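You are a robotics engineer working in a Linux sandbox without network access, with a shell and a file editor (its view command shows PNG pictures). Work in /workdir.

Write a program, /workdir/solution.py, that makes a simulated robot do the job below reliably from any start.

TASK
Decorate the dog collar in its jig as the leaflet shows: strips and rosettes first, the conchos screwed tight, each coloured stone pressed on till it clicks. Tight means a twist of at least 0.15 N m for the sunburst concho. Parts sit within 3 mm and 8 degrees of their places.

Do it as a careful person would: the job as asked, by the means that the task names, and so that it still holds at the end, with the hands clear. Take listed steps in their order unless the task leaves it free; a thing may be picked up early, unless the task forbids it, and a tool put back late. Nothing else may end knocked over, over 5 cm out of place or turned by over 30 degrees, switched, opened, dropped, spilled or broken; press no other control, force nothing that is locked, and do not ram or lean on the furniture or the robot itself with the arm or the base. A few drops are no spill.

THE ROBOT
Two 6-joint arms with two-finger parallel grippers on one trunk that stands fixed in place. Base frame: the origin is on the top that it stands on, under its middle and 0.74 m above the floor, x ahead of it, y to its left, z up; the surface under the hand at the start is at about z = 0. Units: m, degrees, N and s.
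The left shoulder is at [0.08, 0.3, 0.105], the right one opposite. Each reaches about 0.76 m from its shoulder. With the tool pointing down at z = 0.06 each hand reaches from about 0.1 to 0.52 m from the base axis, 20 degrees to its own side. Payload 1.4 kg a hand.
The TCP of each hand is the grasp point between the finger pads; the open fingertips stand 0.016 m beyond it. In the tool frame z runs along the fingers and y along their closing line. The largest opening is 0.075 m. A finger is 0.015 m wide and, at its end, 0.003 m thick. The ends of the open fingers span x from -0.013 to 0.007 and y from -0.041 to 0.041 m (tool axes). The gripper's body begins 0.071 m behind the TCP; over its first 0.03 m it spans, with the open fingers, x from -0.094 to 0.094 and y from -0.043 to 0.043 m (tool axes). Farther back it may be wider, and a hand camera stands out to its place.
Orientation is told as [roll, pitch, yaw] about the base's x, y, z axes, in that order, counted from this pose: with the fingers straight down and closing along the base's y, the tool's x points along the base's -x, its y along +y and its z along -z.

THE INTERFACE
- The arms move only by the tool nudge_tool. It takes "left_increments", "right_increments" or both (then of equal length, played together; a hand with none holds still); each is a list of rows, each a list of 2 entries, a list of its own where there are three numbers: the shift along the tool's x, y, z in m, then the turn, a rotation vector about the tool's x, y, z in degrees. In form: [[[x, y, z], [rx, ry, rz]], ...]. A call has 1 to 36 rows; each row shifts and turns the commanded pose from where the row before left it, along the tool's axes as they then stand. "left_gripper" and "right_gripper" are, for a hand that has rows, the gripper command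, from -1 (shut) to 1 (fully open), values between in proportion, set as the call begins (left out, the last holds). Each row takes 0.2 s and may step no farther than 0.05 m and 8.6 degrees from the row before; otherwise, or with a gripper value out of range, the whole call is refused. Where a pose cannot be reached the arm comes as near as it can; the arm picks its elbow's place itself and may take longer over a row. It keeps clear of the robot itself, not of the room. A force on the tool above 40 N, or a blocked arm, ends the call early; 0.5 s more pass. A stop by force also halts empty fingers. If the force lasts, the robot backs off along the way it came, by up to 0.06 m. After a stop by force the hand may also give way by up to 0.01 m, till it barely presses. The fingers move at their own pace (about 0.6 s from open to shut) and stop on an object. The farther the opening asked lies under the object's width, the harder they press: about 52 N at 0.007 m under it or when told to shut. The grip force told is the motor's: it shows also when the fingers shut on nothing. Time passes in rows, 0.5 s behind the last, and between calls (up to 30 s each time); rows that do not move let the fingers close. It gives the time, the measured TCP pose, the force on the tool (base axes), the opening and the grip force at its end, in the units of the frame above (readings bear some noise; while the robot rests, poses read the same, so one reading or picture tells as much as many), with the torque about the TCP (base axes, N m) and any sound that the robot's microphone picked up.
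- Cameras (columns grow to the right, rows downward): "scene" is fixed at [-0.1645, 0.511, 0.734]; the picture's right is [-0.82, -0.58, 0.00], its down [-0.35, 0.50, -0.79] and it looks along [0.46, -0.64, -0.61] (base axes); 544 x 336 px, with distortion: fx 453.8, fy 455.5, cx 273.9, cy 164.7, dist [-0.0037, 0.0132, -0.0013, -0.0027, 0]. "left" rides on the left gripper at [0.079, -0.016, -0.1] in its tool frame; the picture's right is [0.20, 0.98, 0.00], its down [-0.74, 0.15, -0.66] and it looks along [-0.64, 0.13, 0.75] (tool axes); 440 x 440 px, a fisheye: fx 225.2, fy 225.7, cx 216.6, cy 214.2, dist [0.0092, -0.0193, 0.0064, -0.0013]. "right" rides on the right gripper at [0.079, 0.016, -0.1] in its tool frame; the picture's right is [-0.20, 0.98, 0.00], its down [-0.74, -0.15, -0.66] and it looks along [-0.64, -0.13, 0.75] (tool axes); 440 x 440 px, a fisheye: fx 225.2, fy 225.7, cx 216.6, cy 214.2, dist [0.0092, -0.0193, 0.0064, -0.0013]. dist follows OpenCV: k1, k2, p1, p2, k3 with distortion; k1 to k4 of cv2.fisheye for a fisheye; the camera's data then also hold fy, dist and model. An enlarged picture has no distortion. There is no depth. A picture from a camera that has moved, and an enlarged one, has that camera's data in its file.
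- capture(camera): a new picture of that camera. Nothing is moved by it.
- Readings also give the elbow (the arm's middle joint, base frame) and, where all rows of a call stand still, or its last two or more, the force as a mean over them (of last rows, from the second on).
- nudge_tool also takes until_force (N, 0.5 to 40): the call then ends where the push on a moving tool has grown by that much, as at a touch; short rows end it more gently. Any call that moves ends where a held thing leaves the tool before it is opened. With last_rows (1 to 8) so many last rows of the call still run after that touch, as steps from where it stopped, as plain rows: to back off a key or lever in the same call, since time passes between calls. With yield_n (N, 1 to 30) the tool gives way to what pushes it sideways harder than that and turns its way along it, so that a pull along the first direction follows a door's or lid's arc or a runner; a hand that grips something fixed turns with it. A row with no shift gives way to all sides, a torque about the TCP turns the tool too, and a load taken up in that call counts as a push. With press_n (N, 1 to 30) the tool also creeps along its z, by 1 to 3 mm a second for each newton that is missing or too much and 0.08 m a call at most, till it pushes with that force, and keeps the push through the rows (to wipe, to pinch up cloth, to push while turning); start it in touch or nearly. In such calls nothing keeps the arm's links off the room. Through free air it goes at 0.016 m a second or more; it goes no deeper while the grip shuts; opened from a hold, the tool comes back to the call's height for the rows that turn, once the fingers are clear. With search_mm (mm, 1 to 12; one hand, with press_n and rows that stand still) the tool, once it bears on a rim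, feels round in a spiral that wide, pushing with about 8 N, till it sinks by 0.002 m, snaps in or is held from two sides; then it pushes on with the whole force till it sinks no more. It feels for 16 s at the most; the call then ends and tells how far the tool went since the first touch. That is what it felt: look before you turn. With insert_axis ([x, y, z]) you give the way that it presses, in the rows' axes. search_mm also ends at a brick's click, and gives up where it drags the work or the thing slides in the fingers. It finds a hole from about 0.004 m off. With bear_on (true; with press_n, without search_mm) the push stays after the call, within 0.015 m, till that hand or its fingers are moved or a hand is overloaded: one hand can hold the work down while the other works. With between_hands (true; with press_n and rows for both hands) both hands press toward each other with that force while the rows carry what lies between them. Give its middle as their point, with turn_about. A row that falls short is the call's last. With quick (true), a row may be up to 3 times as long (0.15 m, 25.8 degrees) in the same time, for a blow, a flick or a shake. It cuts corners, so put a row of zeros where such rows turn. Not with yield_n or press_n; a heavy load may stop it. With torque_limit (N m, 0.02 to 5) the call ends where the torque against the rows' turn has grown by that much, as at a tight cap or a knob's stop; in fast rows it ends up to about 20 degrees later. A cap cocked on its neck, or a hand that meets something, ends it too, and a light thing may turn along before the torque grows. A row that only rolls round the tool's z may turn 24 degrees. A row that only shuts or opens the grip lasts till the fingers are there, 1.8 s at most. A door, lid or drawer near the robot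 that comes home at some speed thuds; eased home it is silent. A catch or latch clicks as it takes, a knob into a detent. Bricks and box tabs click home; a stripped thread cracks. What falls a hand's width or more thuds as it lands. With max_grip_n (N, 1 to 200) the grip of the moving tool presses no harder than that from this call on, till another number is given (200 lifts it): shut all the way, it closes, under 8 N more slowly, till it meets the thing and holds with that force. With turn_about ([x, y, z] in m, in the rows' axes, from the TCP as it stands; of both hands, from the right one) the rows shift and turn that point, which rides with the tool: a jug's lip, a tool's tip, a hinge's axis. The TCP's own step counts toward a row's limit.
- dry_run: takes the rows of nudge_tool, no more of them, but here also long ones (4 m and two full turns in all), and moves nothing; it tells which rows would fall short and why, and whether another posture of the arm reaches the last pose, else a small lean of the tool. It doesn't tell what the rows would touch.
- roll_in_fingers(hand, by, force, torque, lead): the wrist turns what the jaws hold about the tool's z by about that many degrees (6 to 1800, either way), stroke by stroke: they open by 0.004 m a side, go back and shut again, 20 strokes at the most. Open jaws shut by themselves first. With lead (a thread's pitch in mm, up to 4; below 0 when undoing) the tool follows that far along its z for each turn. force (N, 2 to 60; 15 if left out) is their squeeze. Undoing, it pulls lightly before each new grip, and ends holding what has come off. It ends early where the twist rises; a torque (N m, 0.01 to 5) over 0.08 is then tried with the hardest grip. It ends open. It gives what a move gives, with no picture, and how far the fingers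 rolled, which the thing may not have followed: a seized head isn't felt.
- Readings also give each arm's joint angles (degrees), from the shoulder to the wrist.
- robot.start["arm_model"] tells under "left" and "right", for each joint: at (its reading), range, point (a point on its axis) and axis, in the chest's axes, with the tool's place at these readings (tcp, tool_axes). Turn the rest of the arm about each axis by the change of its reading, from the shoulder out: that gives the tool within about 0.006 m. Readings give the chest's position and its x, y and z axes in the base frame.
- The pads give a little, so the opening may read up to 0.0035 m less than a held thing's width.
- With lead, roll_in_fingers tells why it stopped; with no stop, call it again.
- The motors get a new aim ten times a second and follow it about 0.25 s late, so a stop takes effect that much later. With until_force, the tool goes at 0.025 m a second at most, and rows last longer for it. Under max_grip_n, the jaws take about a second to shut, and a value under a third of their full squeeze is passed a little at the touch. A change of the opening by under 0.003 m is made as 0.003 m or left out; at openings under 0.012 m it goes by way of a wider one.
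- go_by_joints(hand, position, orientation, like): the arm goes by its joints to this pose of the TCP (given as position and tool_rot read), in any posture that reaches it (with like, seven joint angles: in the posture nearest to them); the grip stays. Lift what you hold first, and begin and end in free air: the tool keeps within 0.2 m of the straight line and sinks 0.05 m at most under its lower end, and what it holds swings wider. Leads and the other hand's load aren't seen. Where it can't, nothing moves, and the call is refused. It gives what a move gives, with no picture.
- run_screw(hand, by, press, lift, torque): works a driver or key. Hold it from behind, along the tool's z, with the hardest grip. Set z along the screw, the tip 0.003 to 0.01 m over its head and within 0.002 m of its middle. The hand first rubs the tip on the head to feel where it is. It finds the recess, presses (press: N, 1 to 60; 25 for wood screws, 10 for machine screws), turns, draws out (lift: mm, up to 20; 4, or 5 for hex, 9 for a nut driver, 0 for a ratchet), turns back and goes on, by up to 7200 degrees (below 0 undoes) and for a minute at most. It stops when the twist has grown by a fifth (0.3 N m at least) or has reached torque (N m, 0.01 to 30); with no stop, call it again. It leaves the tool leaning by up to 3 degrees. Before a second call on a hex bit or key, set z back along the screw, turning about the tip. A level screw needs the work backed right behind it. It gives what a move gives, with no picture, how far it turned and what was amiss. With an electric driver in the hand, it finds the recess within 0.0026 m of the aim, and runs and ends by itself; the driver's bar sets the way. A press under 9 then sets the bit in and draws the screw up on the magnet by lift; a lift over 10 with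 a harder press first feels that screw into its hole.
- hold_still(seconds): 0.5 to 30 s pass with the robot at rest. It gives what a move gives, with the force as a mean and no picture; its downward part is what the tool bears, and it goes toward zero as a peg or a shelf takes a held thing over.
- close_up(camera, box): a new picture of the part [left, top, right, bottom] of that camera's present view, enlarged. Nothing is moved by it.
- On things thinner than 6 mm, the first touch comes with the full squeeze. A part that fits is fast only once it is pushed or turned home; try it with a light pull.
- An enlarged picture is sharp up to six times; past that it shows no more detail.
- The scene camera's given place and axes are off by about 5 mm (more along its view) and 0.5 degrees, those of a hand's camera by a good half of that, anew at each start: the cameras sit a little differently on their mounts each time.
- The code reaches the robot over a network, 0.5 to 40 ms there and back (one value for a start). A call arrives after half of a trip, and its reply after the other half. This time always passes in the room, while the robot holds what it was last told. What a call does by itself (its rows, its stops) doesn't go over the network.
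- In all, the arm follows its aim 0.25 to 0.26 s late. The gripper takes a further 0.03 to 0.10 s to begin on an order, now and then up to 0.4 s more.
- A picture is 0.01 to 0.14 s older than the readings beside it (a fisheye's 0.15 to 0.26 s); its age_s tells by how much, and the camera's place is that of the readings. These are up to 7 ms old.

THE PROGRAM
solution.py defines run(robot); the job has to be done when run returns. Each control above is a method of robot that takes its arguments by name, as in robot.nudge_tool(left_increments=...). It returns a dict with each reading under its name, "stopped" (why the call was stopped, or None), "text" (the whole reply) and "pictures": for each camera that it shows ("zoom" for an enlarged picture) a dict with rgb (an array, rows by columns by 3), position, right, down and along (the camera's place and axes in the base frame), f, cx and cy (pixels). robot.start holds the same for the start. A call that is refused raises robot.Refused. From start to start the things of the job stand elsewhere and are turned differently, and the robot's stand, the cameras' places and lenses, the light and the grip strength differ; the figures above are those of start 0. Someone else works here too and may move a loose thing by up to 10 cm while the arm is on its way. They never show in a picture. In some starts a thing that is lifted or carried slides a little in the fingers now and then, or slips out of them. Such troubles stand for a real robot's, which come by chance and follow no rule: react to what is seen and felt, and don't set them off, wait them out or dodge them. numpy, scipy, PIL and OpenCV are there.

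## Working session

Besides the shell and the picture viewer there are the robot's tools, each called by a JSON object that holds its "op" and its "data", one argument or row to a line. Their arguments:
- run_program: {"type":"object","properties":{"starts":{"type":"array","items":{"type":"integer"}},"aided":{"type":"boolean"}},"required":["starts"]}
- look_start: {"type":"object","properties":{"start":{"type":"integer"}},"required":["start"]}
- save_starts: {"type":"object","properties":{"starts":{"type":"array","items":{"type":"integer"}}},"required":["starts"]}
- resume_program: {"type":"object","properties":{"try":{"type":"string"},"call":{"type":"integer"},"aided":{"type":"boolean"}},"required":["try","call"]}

Start 0 reads:
time: 0.0
left_position: [0.3987, 0.2951, 0.1156]
left_tool_rot: [-0.5, 0.3, 0.1]
left_force: [0.5, 0.1, -0.4]
left_ft_torque: [0.03, -0.02, 0.01]
left_opening: 0.075
left_gripper_force: 0.0
left_joint angles: [0.5, 25.1, 0.0, 76.0, 79.1, 89.5, 0.6]
left_elbow: [0.192, 0.2989, 0.3441]
right_position: [0.3981, -0.2952, 0.1207]
right_tool_rot: [0.7, 1.2, 0.6]
right_force: [0.0, -0.3, -0.4]
right_ft_torque: [-0.03, 0.02, 0.01]
right_opening: 0.075
right_gripper_force: 0.0
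right_joint angles: [0.5, 26.0, 0.0, 73.7, 81.5, 89.3, -0.1]
right_elbow: [0.1959, -0.299, 0.3421]
chest position: [0.0001, 0.0, 0.1047]
chest axes: [[1.0, 0.0, 0.0], [0.0, 1.0, 0.0], [0.0, 0.0, 1.0]]
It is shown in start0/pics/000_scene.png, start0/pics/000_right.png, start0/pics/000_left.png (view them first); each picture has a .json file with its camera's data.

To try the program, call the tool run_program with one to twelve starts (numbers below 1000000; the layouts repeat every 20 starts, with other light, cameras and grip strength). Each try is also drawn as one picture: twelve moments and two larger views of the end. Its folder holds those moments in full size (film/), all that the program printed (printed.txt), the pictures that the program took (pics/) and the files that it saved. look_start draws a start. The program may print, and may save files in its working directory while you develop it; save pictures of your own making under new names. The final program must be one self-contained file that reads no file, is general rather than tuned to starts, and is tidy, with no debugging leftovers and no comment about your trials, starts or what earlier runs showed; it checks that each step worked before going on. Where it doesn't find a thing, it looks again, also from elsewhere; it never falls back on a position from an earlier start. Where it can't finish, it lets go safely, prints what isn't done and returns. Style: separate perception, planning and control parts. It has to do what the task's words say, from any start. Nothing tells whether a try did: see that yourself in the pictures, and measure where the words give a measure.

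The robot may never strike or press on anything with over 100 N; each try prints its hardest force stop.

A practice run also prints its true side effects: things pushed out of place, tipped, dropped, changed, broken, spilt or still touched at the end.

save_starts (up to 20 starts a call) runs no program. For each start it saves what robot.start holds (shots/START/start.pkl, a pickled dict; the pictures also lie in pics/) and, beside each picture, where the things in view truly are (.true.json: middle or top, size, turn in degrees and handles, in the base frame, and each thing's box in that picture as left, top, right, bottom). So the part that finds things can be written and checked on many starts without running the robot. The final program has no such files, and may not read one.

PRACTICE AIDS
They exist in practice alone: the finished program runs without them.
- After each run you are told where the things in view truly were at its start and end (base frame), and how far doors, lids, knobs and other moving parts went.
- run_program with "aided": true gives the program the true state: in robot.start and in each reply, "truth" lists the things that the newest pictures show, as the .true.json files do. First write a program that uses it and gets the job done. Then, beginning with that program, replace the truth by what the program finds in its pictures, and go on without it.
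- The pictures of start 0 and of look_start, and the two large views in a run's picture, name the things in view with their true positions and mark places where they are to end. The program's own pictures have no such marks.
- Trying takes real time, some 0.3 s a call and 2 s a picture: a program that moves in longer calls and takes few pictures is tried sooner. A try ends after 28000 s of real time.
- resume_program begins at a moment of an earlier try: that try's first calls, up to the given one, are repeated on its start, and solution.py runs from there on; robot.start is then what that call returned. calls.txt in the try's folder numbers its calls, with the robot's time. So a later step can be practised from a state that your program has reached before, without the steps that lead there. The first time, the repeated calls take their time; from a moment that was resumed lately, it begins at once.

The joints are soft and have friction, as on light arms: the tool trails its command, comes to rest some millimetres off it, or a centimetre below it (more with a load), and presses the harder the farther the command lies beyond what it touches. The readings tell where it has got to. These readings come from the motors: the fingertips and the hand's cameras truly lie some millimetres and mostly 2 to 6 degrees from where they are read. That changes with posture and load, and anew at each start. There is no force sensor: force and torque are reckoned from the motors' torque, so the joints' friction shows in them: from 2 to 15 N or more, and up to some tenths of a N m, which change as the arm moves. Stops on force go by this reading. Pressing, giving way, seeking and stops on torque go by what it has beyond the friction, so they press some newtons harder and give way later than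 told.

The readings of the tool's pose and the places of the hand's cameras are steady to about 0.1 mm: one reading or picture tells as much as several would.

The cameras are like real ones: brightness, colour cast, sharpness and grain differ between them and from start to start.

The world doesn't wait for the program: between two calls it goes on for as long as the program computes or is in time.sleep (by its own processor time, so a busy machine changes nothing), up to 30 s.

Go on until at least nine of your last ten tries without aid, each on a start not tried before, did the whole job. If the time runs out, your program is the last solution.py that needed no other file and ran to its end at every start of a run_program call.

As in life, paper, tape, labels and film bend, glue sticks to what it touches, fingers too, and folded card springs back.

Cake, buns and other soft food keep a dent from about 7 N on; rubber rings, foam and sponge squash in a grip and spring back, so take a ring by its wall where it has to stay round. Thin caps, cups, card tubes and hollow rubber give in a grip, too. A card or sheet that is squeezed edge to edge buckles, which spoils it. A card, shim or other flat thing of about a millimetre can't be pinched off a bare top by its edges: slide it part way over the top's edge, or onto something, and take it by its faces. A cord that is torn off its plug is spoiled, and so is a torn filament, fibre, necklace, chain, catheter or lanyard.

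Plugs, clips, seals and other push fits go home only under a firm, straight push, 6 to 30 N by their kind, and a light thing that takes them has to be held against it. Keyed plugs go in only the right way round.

```bash
cd /workdir; ls -laR . | head -50; cat start0/pics/*.json; nproc; free -g; python3 -c "import cv2, scipy, numpy; print(cv2.__version__, scipy.__version__, numpy.__version__)"
```

```text
.:
total 16
drwxr-xr-x  4 agent agent 4096 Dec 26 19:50 .
drwxr-xr-x 22 root  root  4096 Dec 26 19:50 ..
drwxr-xr-x  2 agent agent 4096 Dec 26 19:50 pics
drwxr-xr-x  3 agent agent 4096 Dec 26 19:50 start0

./pics:
total 8
drwxr-xr-x 2 agent agent 4096 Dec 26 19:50 .
drwxr-xr-x 4 agent agent 4096 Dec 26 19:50 ..

./start0:
total 12
drwxr-xr-x 3 agent agent 4096 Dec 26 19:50 .
drwxr-xr-x 4 agent agent 4096 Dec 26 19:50 ..
drwxr-xr-x 2 agent agent 4096 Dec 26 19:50 pics

./start0/pics:
total 836
drwxr-xr-x 2 agent agent   4096 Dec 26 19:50 .
drwxr-xr-x 3 agent agent   4096 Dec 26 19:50 ..
-rw-r--r-- 1 agent agent    275 Jan  1  1970 000_left.json
-rw-r--r-- 1 agent agent 289513 Jan  1  1970 000_left.png
-rw-r--r-- 1 agent agent    275 Jan  1  1970 000_right.json
-rw-r--r-- 1 agent agent 236804 Jan  1  1970 000_right.png
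-rw-r--r-- 1 agent agent    276 Jan  1  1970 000_scene.json
-rw-r--r-- 1 agent agent 305514 Jan  1  1970 000_scene.png
{"position": [0.3204, 0.2795, 0.2164], "right": [-0.2042, 0.9789, -0.0083], "down": [0.7414, 0.1602, 0.6516], "along": [0.6392, 0.1269, -0.7585], "f": 225.2, "cx": 216.6, "cy": 214.2, "fy": 225.7, "dist": [0.0092, -0.0193, 0.0064, -0.0013], "model": "fisheye", "age_s": 0.16}{"position": [0.3219, -0.2805, 0.2229], "right": [0.1939, 0.981, 0.0075], "down": [0.753, -0.1538, 0.6398], "along": [0.6288, -0.1184, -0.7686], "f": 225.2, "cx": 216.6, "cy": 214.2, "fy": 225.7, "dist": [0.0092, -0.0193, 0.0064, -0.0013], "model": "fisheye", "age_s": 0.207}{"position": [-0.1645, 0.511, 0.734], "right": [-0.817, -0.5767, 0.0], "down": [-0.3542, 0.5018, -0.7891], "along": [0.455, -0.6447, -0.6142], "f": 453.8, "cx": 273.9, "cy": 164.7, "fy": 455.5, "dist": [-0.0037, 0.0132, -0.0013, -0.0027, 0], "model": "radial", "age_s": 0.102}2
               total        used        free      shared  buff/cache   available
Mem:               3           0           3           0           0           3
Swap:              0           0           0
4.12.0 1.16.1 2.3.5
```

View /workdir/start0/pics/000_scene.png

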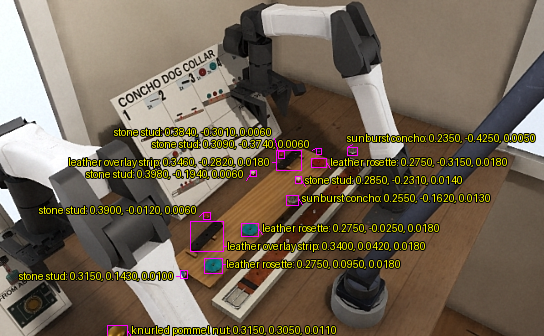

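View /workdir/start0/pics/000_right.png

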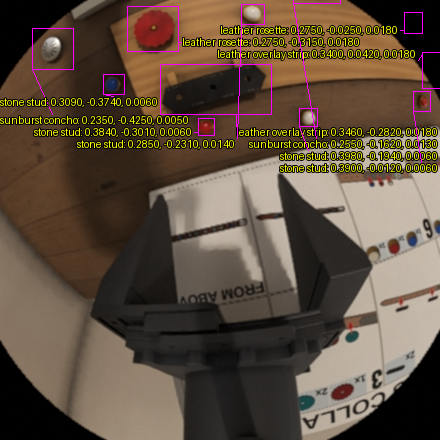

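View /workdir/start0/pics/000_left.png

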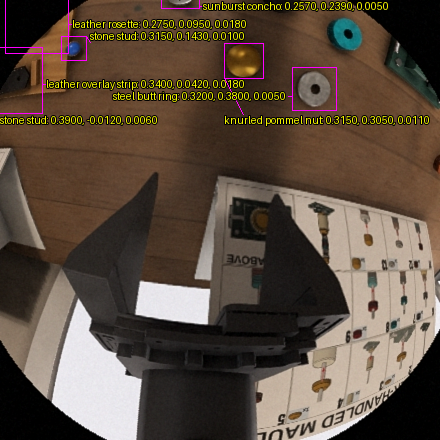

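{"op": "save_starts", "data": {
  "starts": [0,1,2,3,4,5,6,7,8,9,10,11,12,13,14,15,16,17,18,19]
}}

```text
shots/0: start.pkl, pics/000_scene.true.json, pics/000_right.true.json, pics/000_left.true.json
shots/1: start.pkl, pics/000_scene.true.json, pics/000_right.true.json, pics/000_left.true.json
shots/2: start.pkl, pics/000_scene.true.json, pics/000_right.true.json, pics/000_left.true.json
shots/3: start.pkl, pics/000_scene.true.json, pics/000_right.true.json, pics/000_left.true.json
shots/4: start.pkl, pics/000_scene.true.json, pics/000_right.true.json, pics/000_left.true.json
shots/5: start.pkl, pics/000_scene.true.json, pics/000_right.true.json, pics/000_left.true.json
shots/6: start.pkl, pics/000_scene.true.json, pics/000_right.true.json, pics/000_left.true.json
shots/7: start.pkl, pics/000_scene.true.json, pics/000_right.true.json, pics/000_left.true.json
shots/8: start.pkl, pics/000_scene.true.json, pics/000_right.true.json, pics/000_left.true.json
shots/9: start.pkl, pics/000_scene.true.json, pics/000_right.true.json, pics/000_left.true.json
shots/10: start.pkl, pics/000_scene.true.json, pics/000_right.true.json, pics/000_left.true.json
shots/11: start.pkl, pics/000_scene.true.json, pics/000_right.true.json, pics/000_left.true.json
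shots/12: start.pkl, pics/000_scene.true.json, pics/000_right.true.json, pics/000_left.true.json
shots/13: start.pkl, pics/000_scene.true.json, pics/000_right.true.json, pics/000_left.true.json
shots/14: start.pkl, pics/000_scene.true.json, pics/000_right.true.json, pics/000_left.true.json
shots/15: start.pkl, pics/000_scene.true.json, pics/000_right.true.json, pics/000_left.true.json
shots/16: start.pkl, pics/000_scene.true.json, pics/000_right.true.json, pics/000_left.true.json
shots/17: start.pkl, pics/000_scene.true.json, pics/000_right.true.json, pics/000_left.true.json
shots/18: start.pkl, pics/000_scene.true.json, pics/000_right.true.json, pics/000_left.true.json
shots/19: start.pkl, pics/000_scene.true.json, pics/000_right.true.json, pics/000_left.true.json
```

```bash
cd /workdir; ls -R shots/0; cat shots/0/pics/000_scene.true.json; echo; python3 -c "
import pickle
d=pickle.load(open('shots/0/start.pkl','rb'))
for k,v in d.items():
    if k=='pictures':
        for c,p in v.items():
            print(c,{a:(b if a!='rgb' else b.shape) for a,b in p.items()})
    else: print(k,v)
"
```

```text
shots/0:
pics
start.pkl

shots/0/pics:
000_left.json
000_left.png
000_left.true.json
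000_right.json
000_right.png
000_right.true.json
000_scene.json
000_scene.png
000_scene.true.json
{"time_s": 0.0, "things": [{"name": "leather overlay strip", "centre": [0.34, 0.042, 0.018], "size": [0.098, 0.026, 0.003], "yaw": -87.0, "tilt": 0, "foot_top_z": [0.016, 0.019], "box": [190, 221, 223, 251]}, {"name": "leather overlay strip", "centre": [0.346, -0.282, 0.018], "size": [0.098, 0.026, 0.003], "yaw": -90.0, "tilt": 0, "foot_top_z": [0.016, 0.019], "box": [276, 150, 301, 170]}, {"name": "leather rosette", "centre": [0.275, -0.025, 0.018], "size": [0.036, 0.036, 0.003], "yaw": -90.0, "tilt": 0, "foot_top_z": [0.016, 0.019], "box": [241, 223, 258, 236]}, {"name": "leather rosette", "centre": [0.275, -0.315, 0.018], "size": [0.036, 0.036, 0.003], "yaw": -90.0, "tilt": 0, "foot_top_z": [0.016, 0.019], "box": [311, 158, 326, 167]}, {"name": "leather rosette", "centre": [0.275, 0.095, 0.018], "size": [0.036, 0.036, 0.003], "yaw": -90.0, "tilt": 0, "foot_top_z": [0.016, 0.019], "box": [204, 258, 222, 273]}, {"name": "sunburst concho", "centre": [0.257, 0.239, 0.005], "size": [0.027, 0.027, 0.011], "yaw": 98.0, "tilt": 0, "foot_top_z": [0.0, 0.011]}, {"name": "sunburst concho", "centre": [0.235, -0.425, 0.005], "size": [0.027, 0.027, 0.011], "yaw": -144.0, "tilt": 0, "foot_top_z": [0.0, 0.011], "box": [347, 147, 357, 155]}, {"name": "sunburst concho", "centre": [0.255, -0.162, 0.013], "size": [0.027, 0.027, 0.011], "yaw": 159.0, "tilt": 0, "foot_top_z": [0.008, 0.019], "box": [286, 195, 298, 205]}, {"name": "stone stud", "centre": [0.309, -0.374, 0.006], "size": [0.016, 0.016, 0.012], "yaw": -79.0, "tilt": 0, "foot_top_z": [0.0, 0.012], "box": [316, 148, 321, 154]}, {"name": "stone stud", "centre": [0.384, -0.301, 0.006], "size": [0.016, 0.016, 0.012], "yaw": -111.0, "tilt":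 0, "foot_top_z": [0.0, 0.012], "box": [278, 151, 284, 158]}, {"name": "stone stud", "centre": [0.285, -0.231, 0.014], "size": [0.016, 0.016, 0.012], "yaw": -171.0, "tilt": 0, "foot_top_z": [0.008, 0.02], "box": [295, 176, 301, 183]}, {"name": "stone stud", "centre": [0.398, -0.194, 0.006], "size": [0.016, 0.016, 0.012], "yaw": -45.0, "tilt": 0, "foot_top_z": [0.0, 0.012], "box": [250, 170, 256, 176]}, {"name": "stone stud", "centre": [0.39, -0.012, 0.006], "size": [0.016, 0.016, 0.012], "yaw": 142.0, "tilt": 0, "foot_top_z": [0.0, 0.012], "box": [203, 212, 210, 219]}, {"name": "stone stud", "centre": [0.315, 0.143, 0.01], "size": [0.016, 0.016, 0.012], "yaw": 160.0, "tilt": 38, "foot_top_z": [-0.002, 0.021], "box": [180, 270, 187, 278]}, {"name": "knurled pommel nut", "centre": [0.315, 0.305, 0.011], "size": [0.03, 0.03, 0.023], "yaw": 90.0, "tilt": 0, "foot_top_z": [0.0, 0.023], "box": [107, 325, 127, 339]}, {"name": "steel butt ring", "centre": [0.32, 0.38, 0.005], "size": [0.036, 0.036, 0.01], "yaw": -90.0, "tilt": 0, "foot_top_z": [0.0, 0.01]}]}
stopped None
text time: 0.0
left_position: [0.3987, 0.2951, 0.1156]
left_tool_rot: [-0.5, 0.3, 0.1]
left_force: [0.5, 0.1, -0.4]
left_ft_torque: [0.03, -0.02, 0.01]
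left_opening: 0.075
left_gripper_force: 0.0
left_joint angles: [0.5, 25.1, 0.0, 76.0, 79.1, 89.5, 0.6]
left_elbow: [0.192, 0.2989, 0.3441]
right_position: [0.3981, -0.2952, 0.1207]
right_tool_rot: [0.7, 1.2, 0.6]
right_force: [0.0, -0.3, -0.4]
right_ft_torque: [-0.03, 0.02, 0.01]
right_opening: 0.075
right_gripper_force: 0.0
right_joint angles: [0.5, 26.0, 0.0, 73.7, 81.5, 89.3, -0.1]
right_elbow: [0.1959, -0.299, 0.3421]
chest position: [0.0001, 0.0, 0.1047]
chest axes: [[1.0, 0.0, 0.0], [0.0, 1.0, 0.0], [0.0, 0.0, 1.0]]
time 0.0
left_position [0.3987, 0.2951, 0.1156]
left_tool_rot [-0.5, 0.3, 0.1]
left_force [0.5, 0.1, -0.4]
left_ft_torque [0.03, -0.02, 0.01]
left_opening 0.075
left_gripper_force 0.0
left_joint angles [0.5, 25.1, 0.0, 76.0, 79.1, 89.5, 0.6]
left_elbow [0.192, 0.2989, 0.3441]
right_position [0.3981, -0.2952, 0.1207]
right_tool_rot [0.7, 1.2, 0.6]
right_force [0.0, -0.3, -0.4]
right_ft_torque [-0.03, 0.02, 0.01]
right_opening 0.075
right_gripper_force 0.0
right_joint angles [0.5, 26.0, 0.0, 73.7, 81.5, 89.3, -0.1]
right_elbow [0.1959, -0.299, 0.3421]
chest position [0.0001, 0.0, 0.1047]
chest axes [[1.0, 0.0, 0.0], [0.0, 1.0, 0.0], [0.0, 0.0, 1.0]]
scene {'position': array([-0.1645,  0.511 ,  0.734 ]), 'right': array([-0.817 , -0.5767,  0.    ]), 'down': array([-0.3542,  0.5018, -0.7891]), 'along': array([ 0.455 , -0.6447, -0.6142]), 'f': 453.8, 'cx': 273.9, 'cy': 164.7, 'fy': 455.5, 'dist': array([-0.0037,  0.0132, -0.0013, -0.0027,  0.    ]), 'model': 'radial', 'age_s': 0.102, 'rgb': (336, 544, 3)}
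right {'position': array([ 0.3219, -0.2805,  0.2229]), 'right': array([0.1939, 0.981 , 0.0075]), 'down': array([ 0.753 , -0.1538,  0.6398]), 'along': array([ 0.6288, -0.1184, -0.7686]), 'f': 225.2, 'cx': 216.6, 'cy': 214.2, 'fy': 225.7, 'dist': array([ 0.0092, -0.0193,  0.0064, -0.0013]), 'model': 'fisheye', 'age_s': 0.207, 'rgb': (440, 440, 3)}
left {'position': array([0.3204, 0.2795, 0.2164]), 'right': array([-0.2042,  0.9789, -0.0083]), 'down': array([0.7414, 0.1602, 0.6516]), 'along': array([ 0.6392,  0.1269, -0.7585]), 'f': 225.2, 'cx': 216.6, 'cy': 214.2, 'fy': 225.7, 'dist': array([ 0.0092, -0.0193,  0.0064, -0.0013]), 'model': 'fisheye', 'age_s': 0.16, 'rgb': (440, 440, 3)}
arm_model {'left': {'at': [0.5, 25.1, 0.0, 76.04, 79.14, 89.49, 0.62], 'range': [[-148.0, 173.0], [-88.0, 118.0], [0.0, 0.0], [2.0, 175.0], [-88.0, 88.0], [2.0, 178.0], [-118.0, 118.0]], 'point': [[0.06, 0.3, -0.0409], [0.08, 0.2998, 0.0], [0.08, 0.2998, 0.0], [0.192, 0.2988, 0.2391], [0.4439, 0.2967, 0.2507], [0.4831, 0.2963, 0.1765], [0.4434, 0.2964, 0.1414]], 'axis': [[0.0, 0.0, -1.0], [0.0087, 1.0, 0.0], [0.0, 0.0, 0.0], [0.0087, 1.0, 0.0], [0.0087, 1.0, 0.0], [1.0, -0.0087, -0.0049], [0.005, 0.0088, 0.9999]], 'slides': [False, False, False, False, False, False, False], 'tcp': [0.3987, 0.2951, 0.0106], 'tool_axes': [[-1.0, -0.0022, 0.005], [-0.0022, 1.0, -0.0088], [-0.005, -0.0088, -0.9999]]}, 'right': {'at': [0.49, 26.0, 0.0, 73.73, 81.46, 89.29, -0.1], 'range': [[-148.0, 173.0], [-88.0, 118.0], [0.0, 0.0], [2.0, 175.0], [-88.0, 88.0], [2.0, 178.0], [-118.0, 118.0]], 'point': [[0.06, -0.3, -0.0409], [0.08, -0.2998, 0.0], [0.08, -0.2998, 0.0], [0.1957, -0.2988, 0.2373], [0.4473, -0.2966, 0.2551], [0.4853, -0.2963, 0.1803], [0.4451, -0.2962, 0.1458]], 'axis': [[0.0, 0.0, 1.0], [-0.0086, 1.0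, 0.0], [0.0, 0.0, 0.0], [-0.0086, 1.0, 0.0], [-0.0086, 1.0, 0.0], [-0.9998, -0.0086, 0.0207], [-0.0208, 0.0123, -0.9997]], 'slides': [False, False, False, False, False, False, False], 'tcp': [0.3983, -0.2951, 0.0157], 'tool_axes': [[-0.9997, -0.0103, 0.0207], [-0.01, 0.9999, 0.0125], [-0.0208, 0.0123, -0.9997]]}}
```

```bash
cd /workdir; python3 -c "
import pickle, cv2, numpy as np
ims=[]
for s in range(20):
    d=pickle.load(open(f'shots/{s}/start.pkl','rb'))
    im=d['scene']['rgb'][:,:,::-1].copy()
    cv2.putText(im,str(s),(5,20),0,0.7,(0,255,255),2)
    ims.append(im)
    print(s,d['scene']['position'],d['scene']['along'],d['left_position'],d['right_position'], im.shape)
for k in range(4):
    g=ims[k*6:k*6+6]
    while len(g)<6: g.append(np.zeros_like(ims[0]))
    cv2.imwrite(f'pics/m{k}.png',np.vstack([np.hstack(g[0:3]),np.hstack(g[3:6])]))
cv2.imwrite('pics/s0.png',cv2.resize(ims[0],None,fx=3,fy=3,interpolation=cv2.INTER_CUBIC))
"
```

```text
Traceback (most recent call last):
  File "<string>", line 6, in <module>
    im=d['scene']['rgb'][:,:,::-1].copy()
       ~^^^^^^^^^
KeyError: 'scene'
```

View /workdir/pics/s0.png

```text
The path /workdir/pics/s0.png does not exist. Please provide a valid path.
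```

View /workdir/pics/m0.png

```text
The path /workdir/pics/m0.png does not exist. Please provide a valid path.
```

```bash
cd /workdir; python3 -c "
import pickle, cv2, numpy as np
ims=[]
for s in range(20):
    d=pickle.load(open(f'shots/{s}/start.pkl','rb'))
    p=d['pictures']['scene']
    im=p['rgb'][:,:,::-1].copy()
    cv2.putText(im,str(s),(5,20),0,0.7,(0,255,255),2)
    ims.append(im)
    print(s,p['position'],p['along'],p['f'],d['left_position'],d['right_position'], im.shape, d['pictures']['left']['f'], d['pictures']['left']['rgb'].shape)
for k in range(4):
    g=ims[k*6:k*6+6]
    while len(g)<6: g.append(np.zeros_like(ims[0]))
    cv2.imwrite(f'pics/m{k}.png',np.vstack([np.hstack(g[0:3]),np.hstack(g[3:6])]))
cv2.imwrite('pics/s0.png',cv2.resize(ims[0],None,fx=3,fy=3,interpolation=cv2.INTER_CUBIC))
"
```

```text
0 [-0.1645  0.511   0.734 ] [ 0.455  -0.6447 -0.6142] 453.8 [0.3987, 0.2951, 0.1156] [0.3981, -0.2952, 0.1207] (336, 544, 3) 225.2 (440, 440, 3)
1 [-0.133  -0.3334  0.8491] [ 0.5068  0.3905 -0.7686] 453.8 [0.4002, 0.2953, 0.1141] [0.3988, -0.2956, 0.1205] (336, 544, 3) 225.2 (440, 440, 3)
2 [0.0947 0.0777 0.9945] [ 0.2261 -0.1544 -0.9618] 453.8 [0.3933, 0.2945, 0.1157] [0.3988, -0.2949, 0.1199] (336, 544, 3) 225.2 (440, 440, 3)
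3 [-0.1752  0.4959  0.7445] [ 0.3932 -0.6781 -0.6209] 453.8 [0.3982, 0.2949, 0.1255] [0.3942, -0.295, 0.1257] (336, 544, 3) 225.2 (440, 440, 3)
4 [-0.0825  0.0188  0.9926] [ 0.3916 -0.0556 -0.9185] 453.8 [0.3959, 0.295, 0.1258] [0.3956, -0.2951, 0.1254] (336, 544, 3) 225.2 (440, 440, 3)
5 [-0.2816  0.4637  0.7189] [ 0.6447 -0.5121 -0.5676] 453.8 [0.3933, 0.2948, 0.1198] [0.3976, -0.2949, 0.1208] (336, 544, 3) 225.2 (440, 440, 3)
6 [-0.2873  0.9859  0.5487] [ 0.4688 -0.8158 -0.3388] 453.8 [0.3972, 0.2936, 0.1253] [0.3986, -0.2943, 0.1204] (336, 544, 3) 225.2 (440, 440, 3)
7 [-0.1198  0.3593  0.8574] [ 0.4025 -0.4593 -0.7919] 453.8 [0.3978, 0.2942, 0.126] [0.398, -0.2949, 0.1209] (336, 544, 3) 225.2 (440, 440, 3)
8 [-0.1287  0.4524  0.801 ] [ 0.3381 -0.5795 -0.7415] 390.5 [0.3978, 0.2944, 0.1256] [0.3977, -0.2944, 0.1213] (336, 544, 3) 225.2 (440, 440, 3)
9 [0.0367 0.4435 0.885 ] [ 0.2121 -0.6156 -0.759 ] 453.8 [0.3963, 0.295, 0.1189] [0.3957, -0.2951, 0.124] (336, 544, 3) 225.2 (440, 440, 3)
10 [-0.2039  0.3153  0.8496] [ 0.4317 -0.454  -0.7794] 453.8 [0.3976, 0.2946, 0.126] [0.3987, -0.2954, 0.1204] (336, 544, 3) 225.2 (440, 440, 3)
11 [ 0.0305 -0.0024  1.008 ] [ 0.1938 -0.0685 -0.9786] 398.3 [0.3983, 0.2948, 0.1253] [0.3974, -0.2948, 0.1222] (336, 544, 3) 225.2 (440, 440, 3)
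12 [-0.1007 -0.0428  0.9567] [ 0.395   0.0962 -0.9136] 453.8 [0.3923, 0.2951, 0.1159] [0.3977, -0.2946, 0.1211] (336, 544, 3) 225.2 (440, 440, 3)
13 [-0.1472 -0.0621  0.9632] [ 0.3959  0.1232 -0.91  ] 453.8 [0.3966, 0.2945, 0.1155] [0.3984, -0.2945, 0.1206] (336, 544, 3) 225.2 (440, 440, 3)
14 [0.0714 0.0457 1.031 ] [ 0.2319 -0.1172 -0.9656] 442.6 [0.3992, 0.294, 0.1169] [0.398, -0.295, 0.1202] (336, 544, 3) 225.2 (440, 440, 3)
15 [-0.1614 -0.3743  0.7652] [ 0.49    0.4541 -0.7441] 397.7 [0.3912, 0.295, 0.119] [0.3986, -0.2951, 0.1206] (336, 544, 3) 225.2 (440, 440, 3)
16 [-0.0252  0.4723  0.8489] [ 0.3143 -0.5898 -0.7439] 444.0 [0.3984, 0.2945, 0.1143] [0.4006, -0.2945, 0.1194] (336, 544, 3) 225.2 (440, 440, 3)
17 [-0.2622  0.5479  0.5917] [ 0.6081 -0.589  -0.5323] 453.8 [0.4006, 0.2945, 0.1097] [0.3988, -0.2948, 0.1209] (336, 544, 3) 225.2 (440, 440, 3)
18 [0.0733 0.0623 0.9896] [ 0.1753 -0.0538 -0.983 ] 356.5 [0.3976, 0.2946, 0.1259] [0.398, -0.2948, 0.1217] (336, 544, 3) 225.2 (440, 440, 3)
19 [-0.0607  0.3784  0.8985] [ 0.3125 -0.5089 -0.8021] 453.8 [0.3975, 0.2952, 0.1142] [0.3989, -0.2949, 0.12] (336, 544, 3) 225.2 (440, 440, 3)
```

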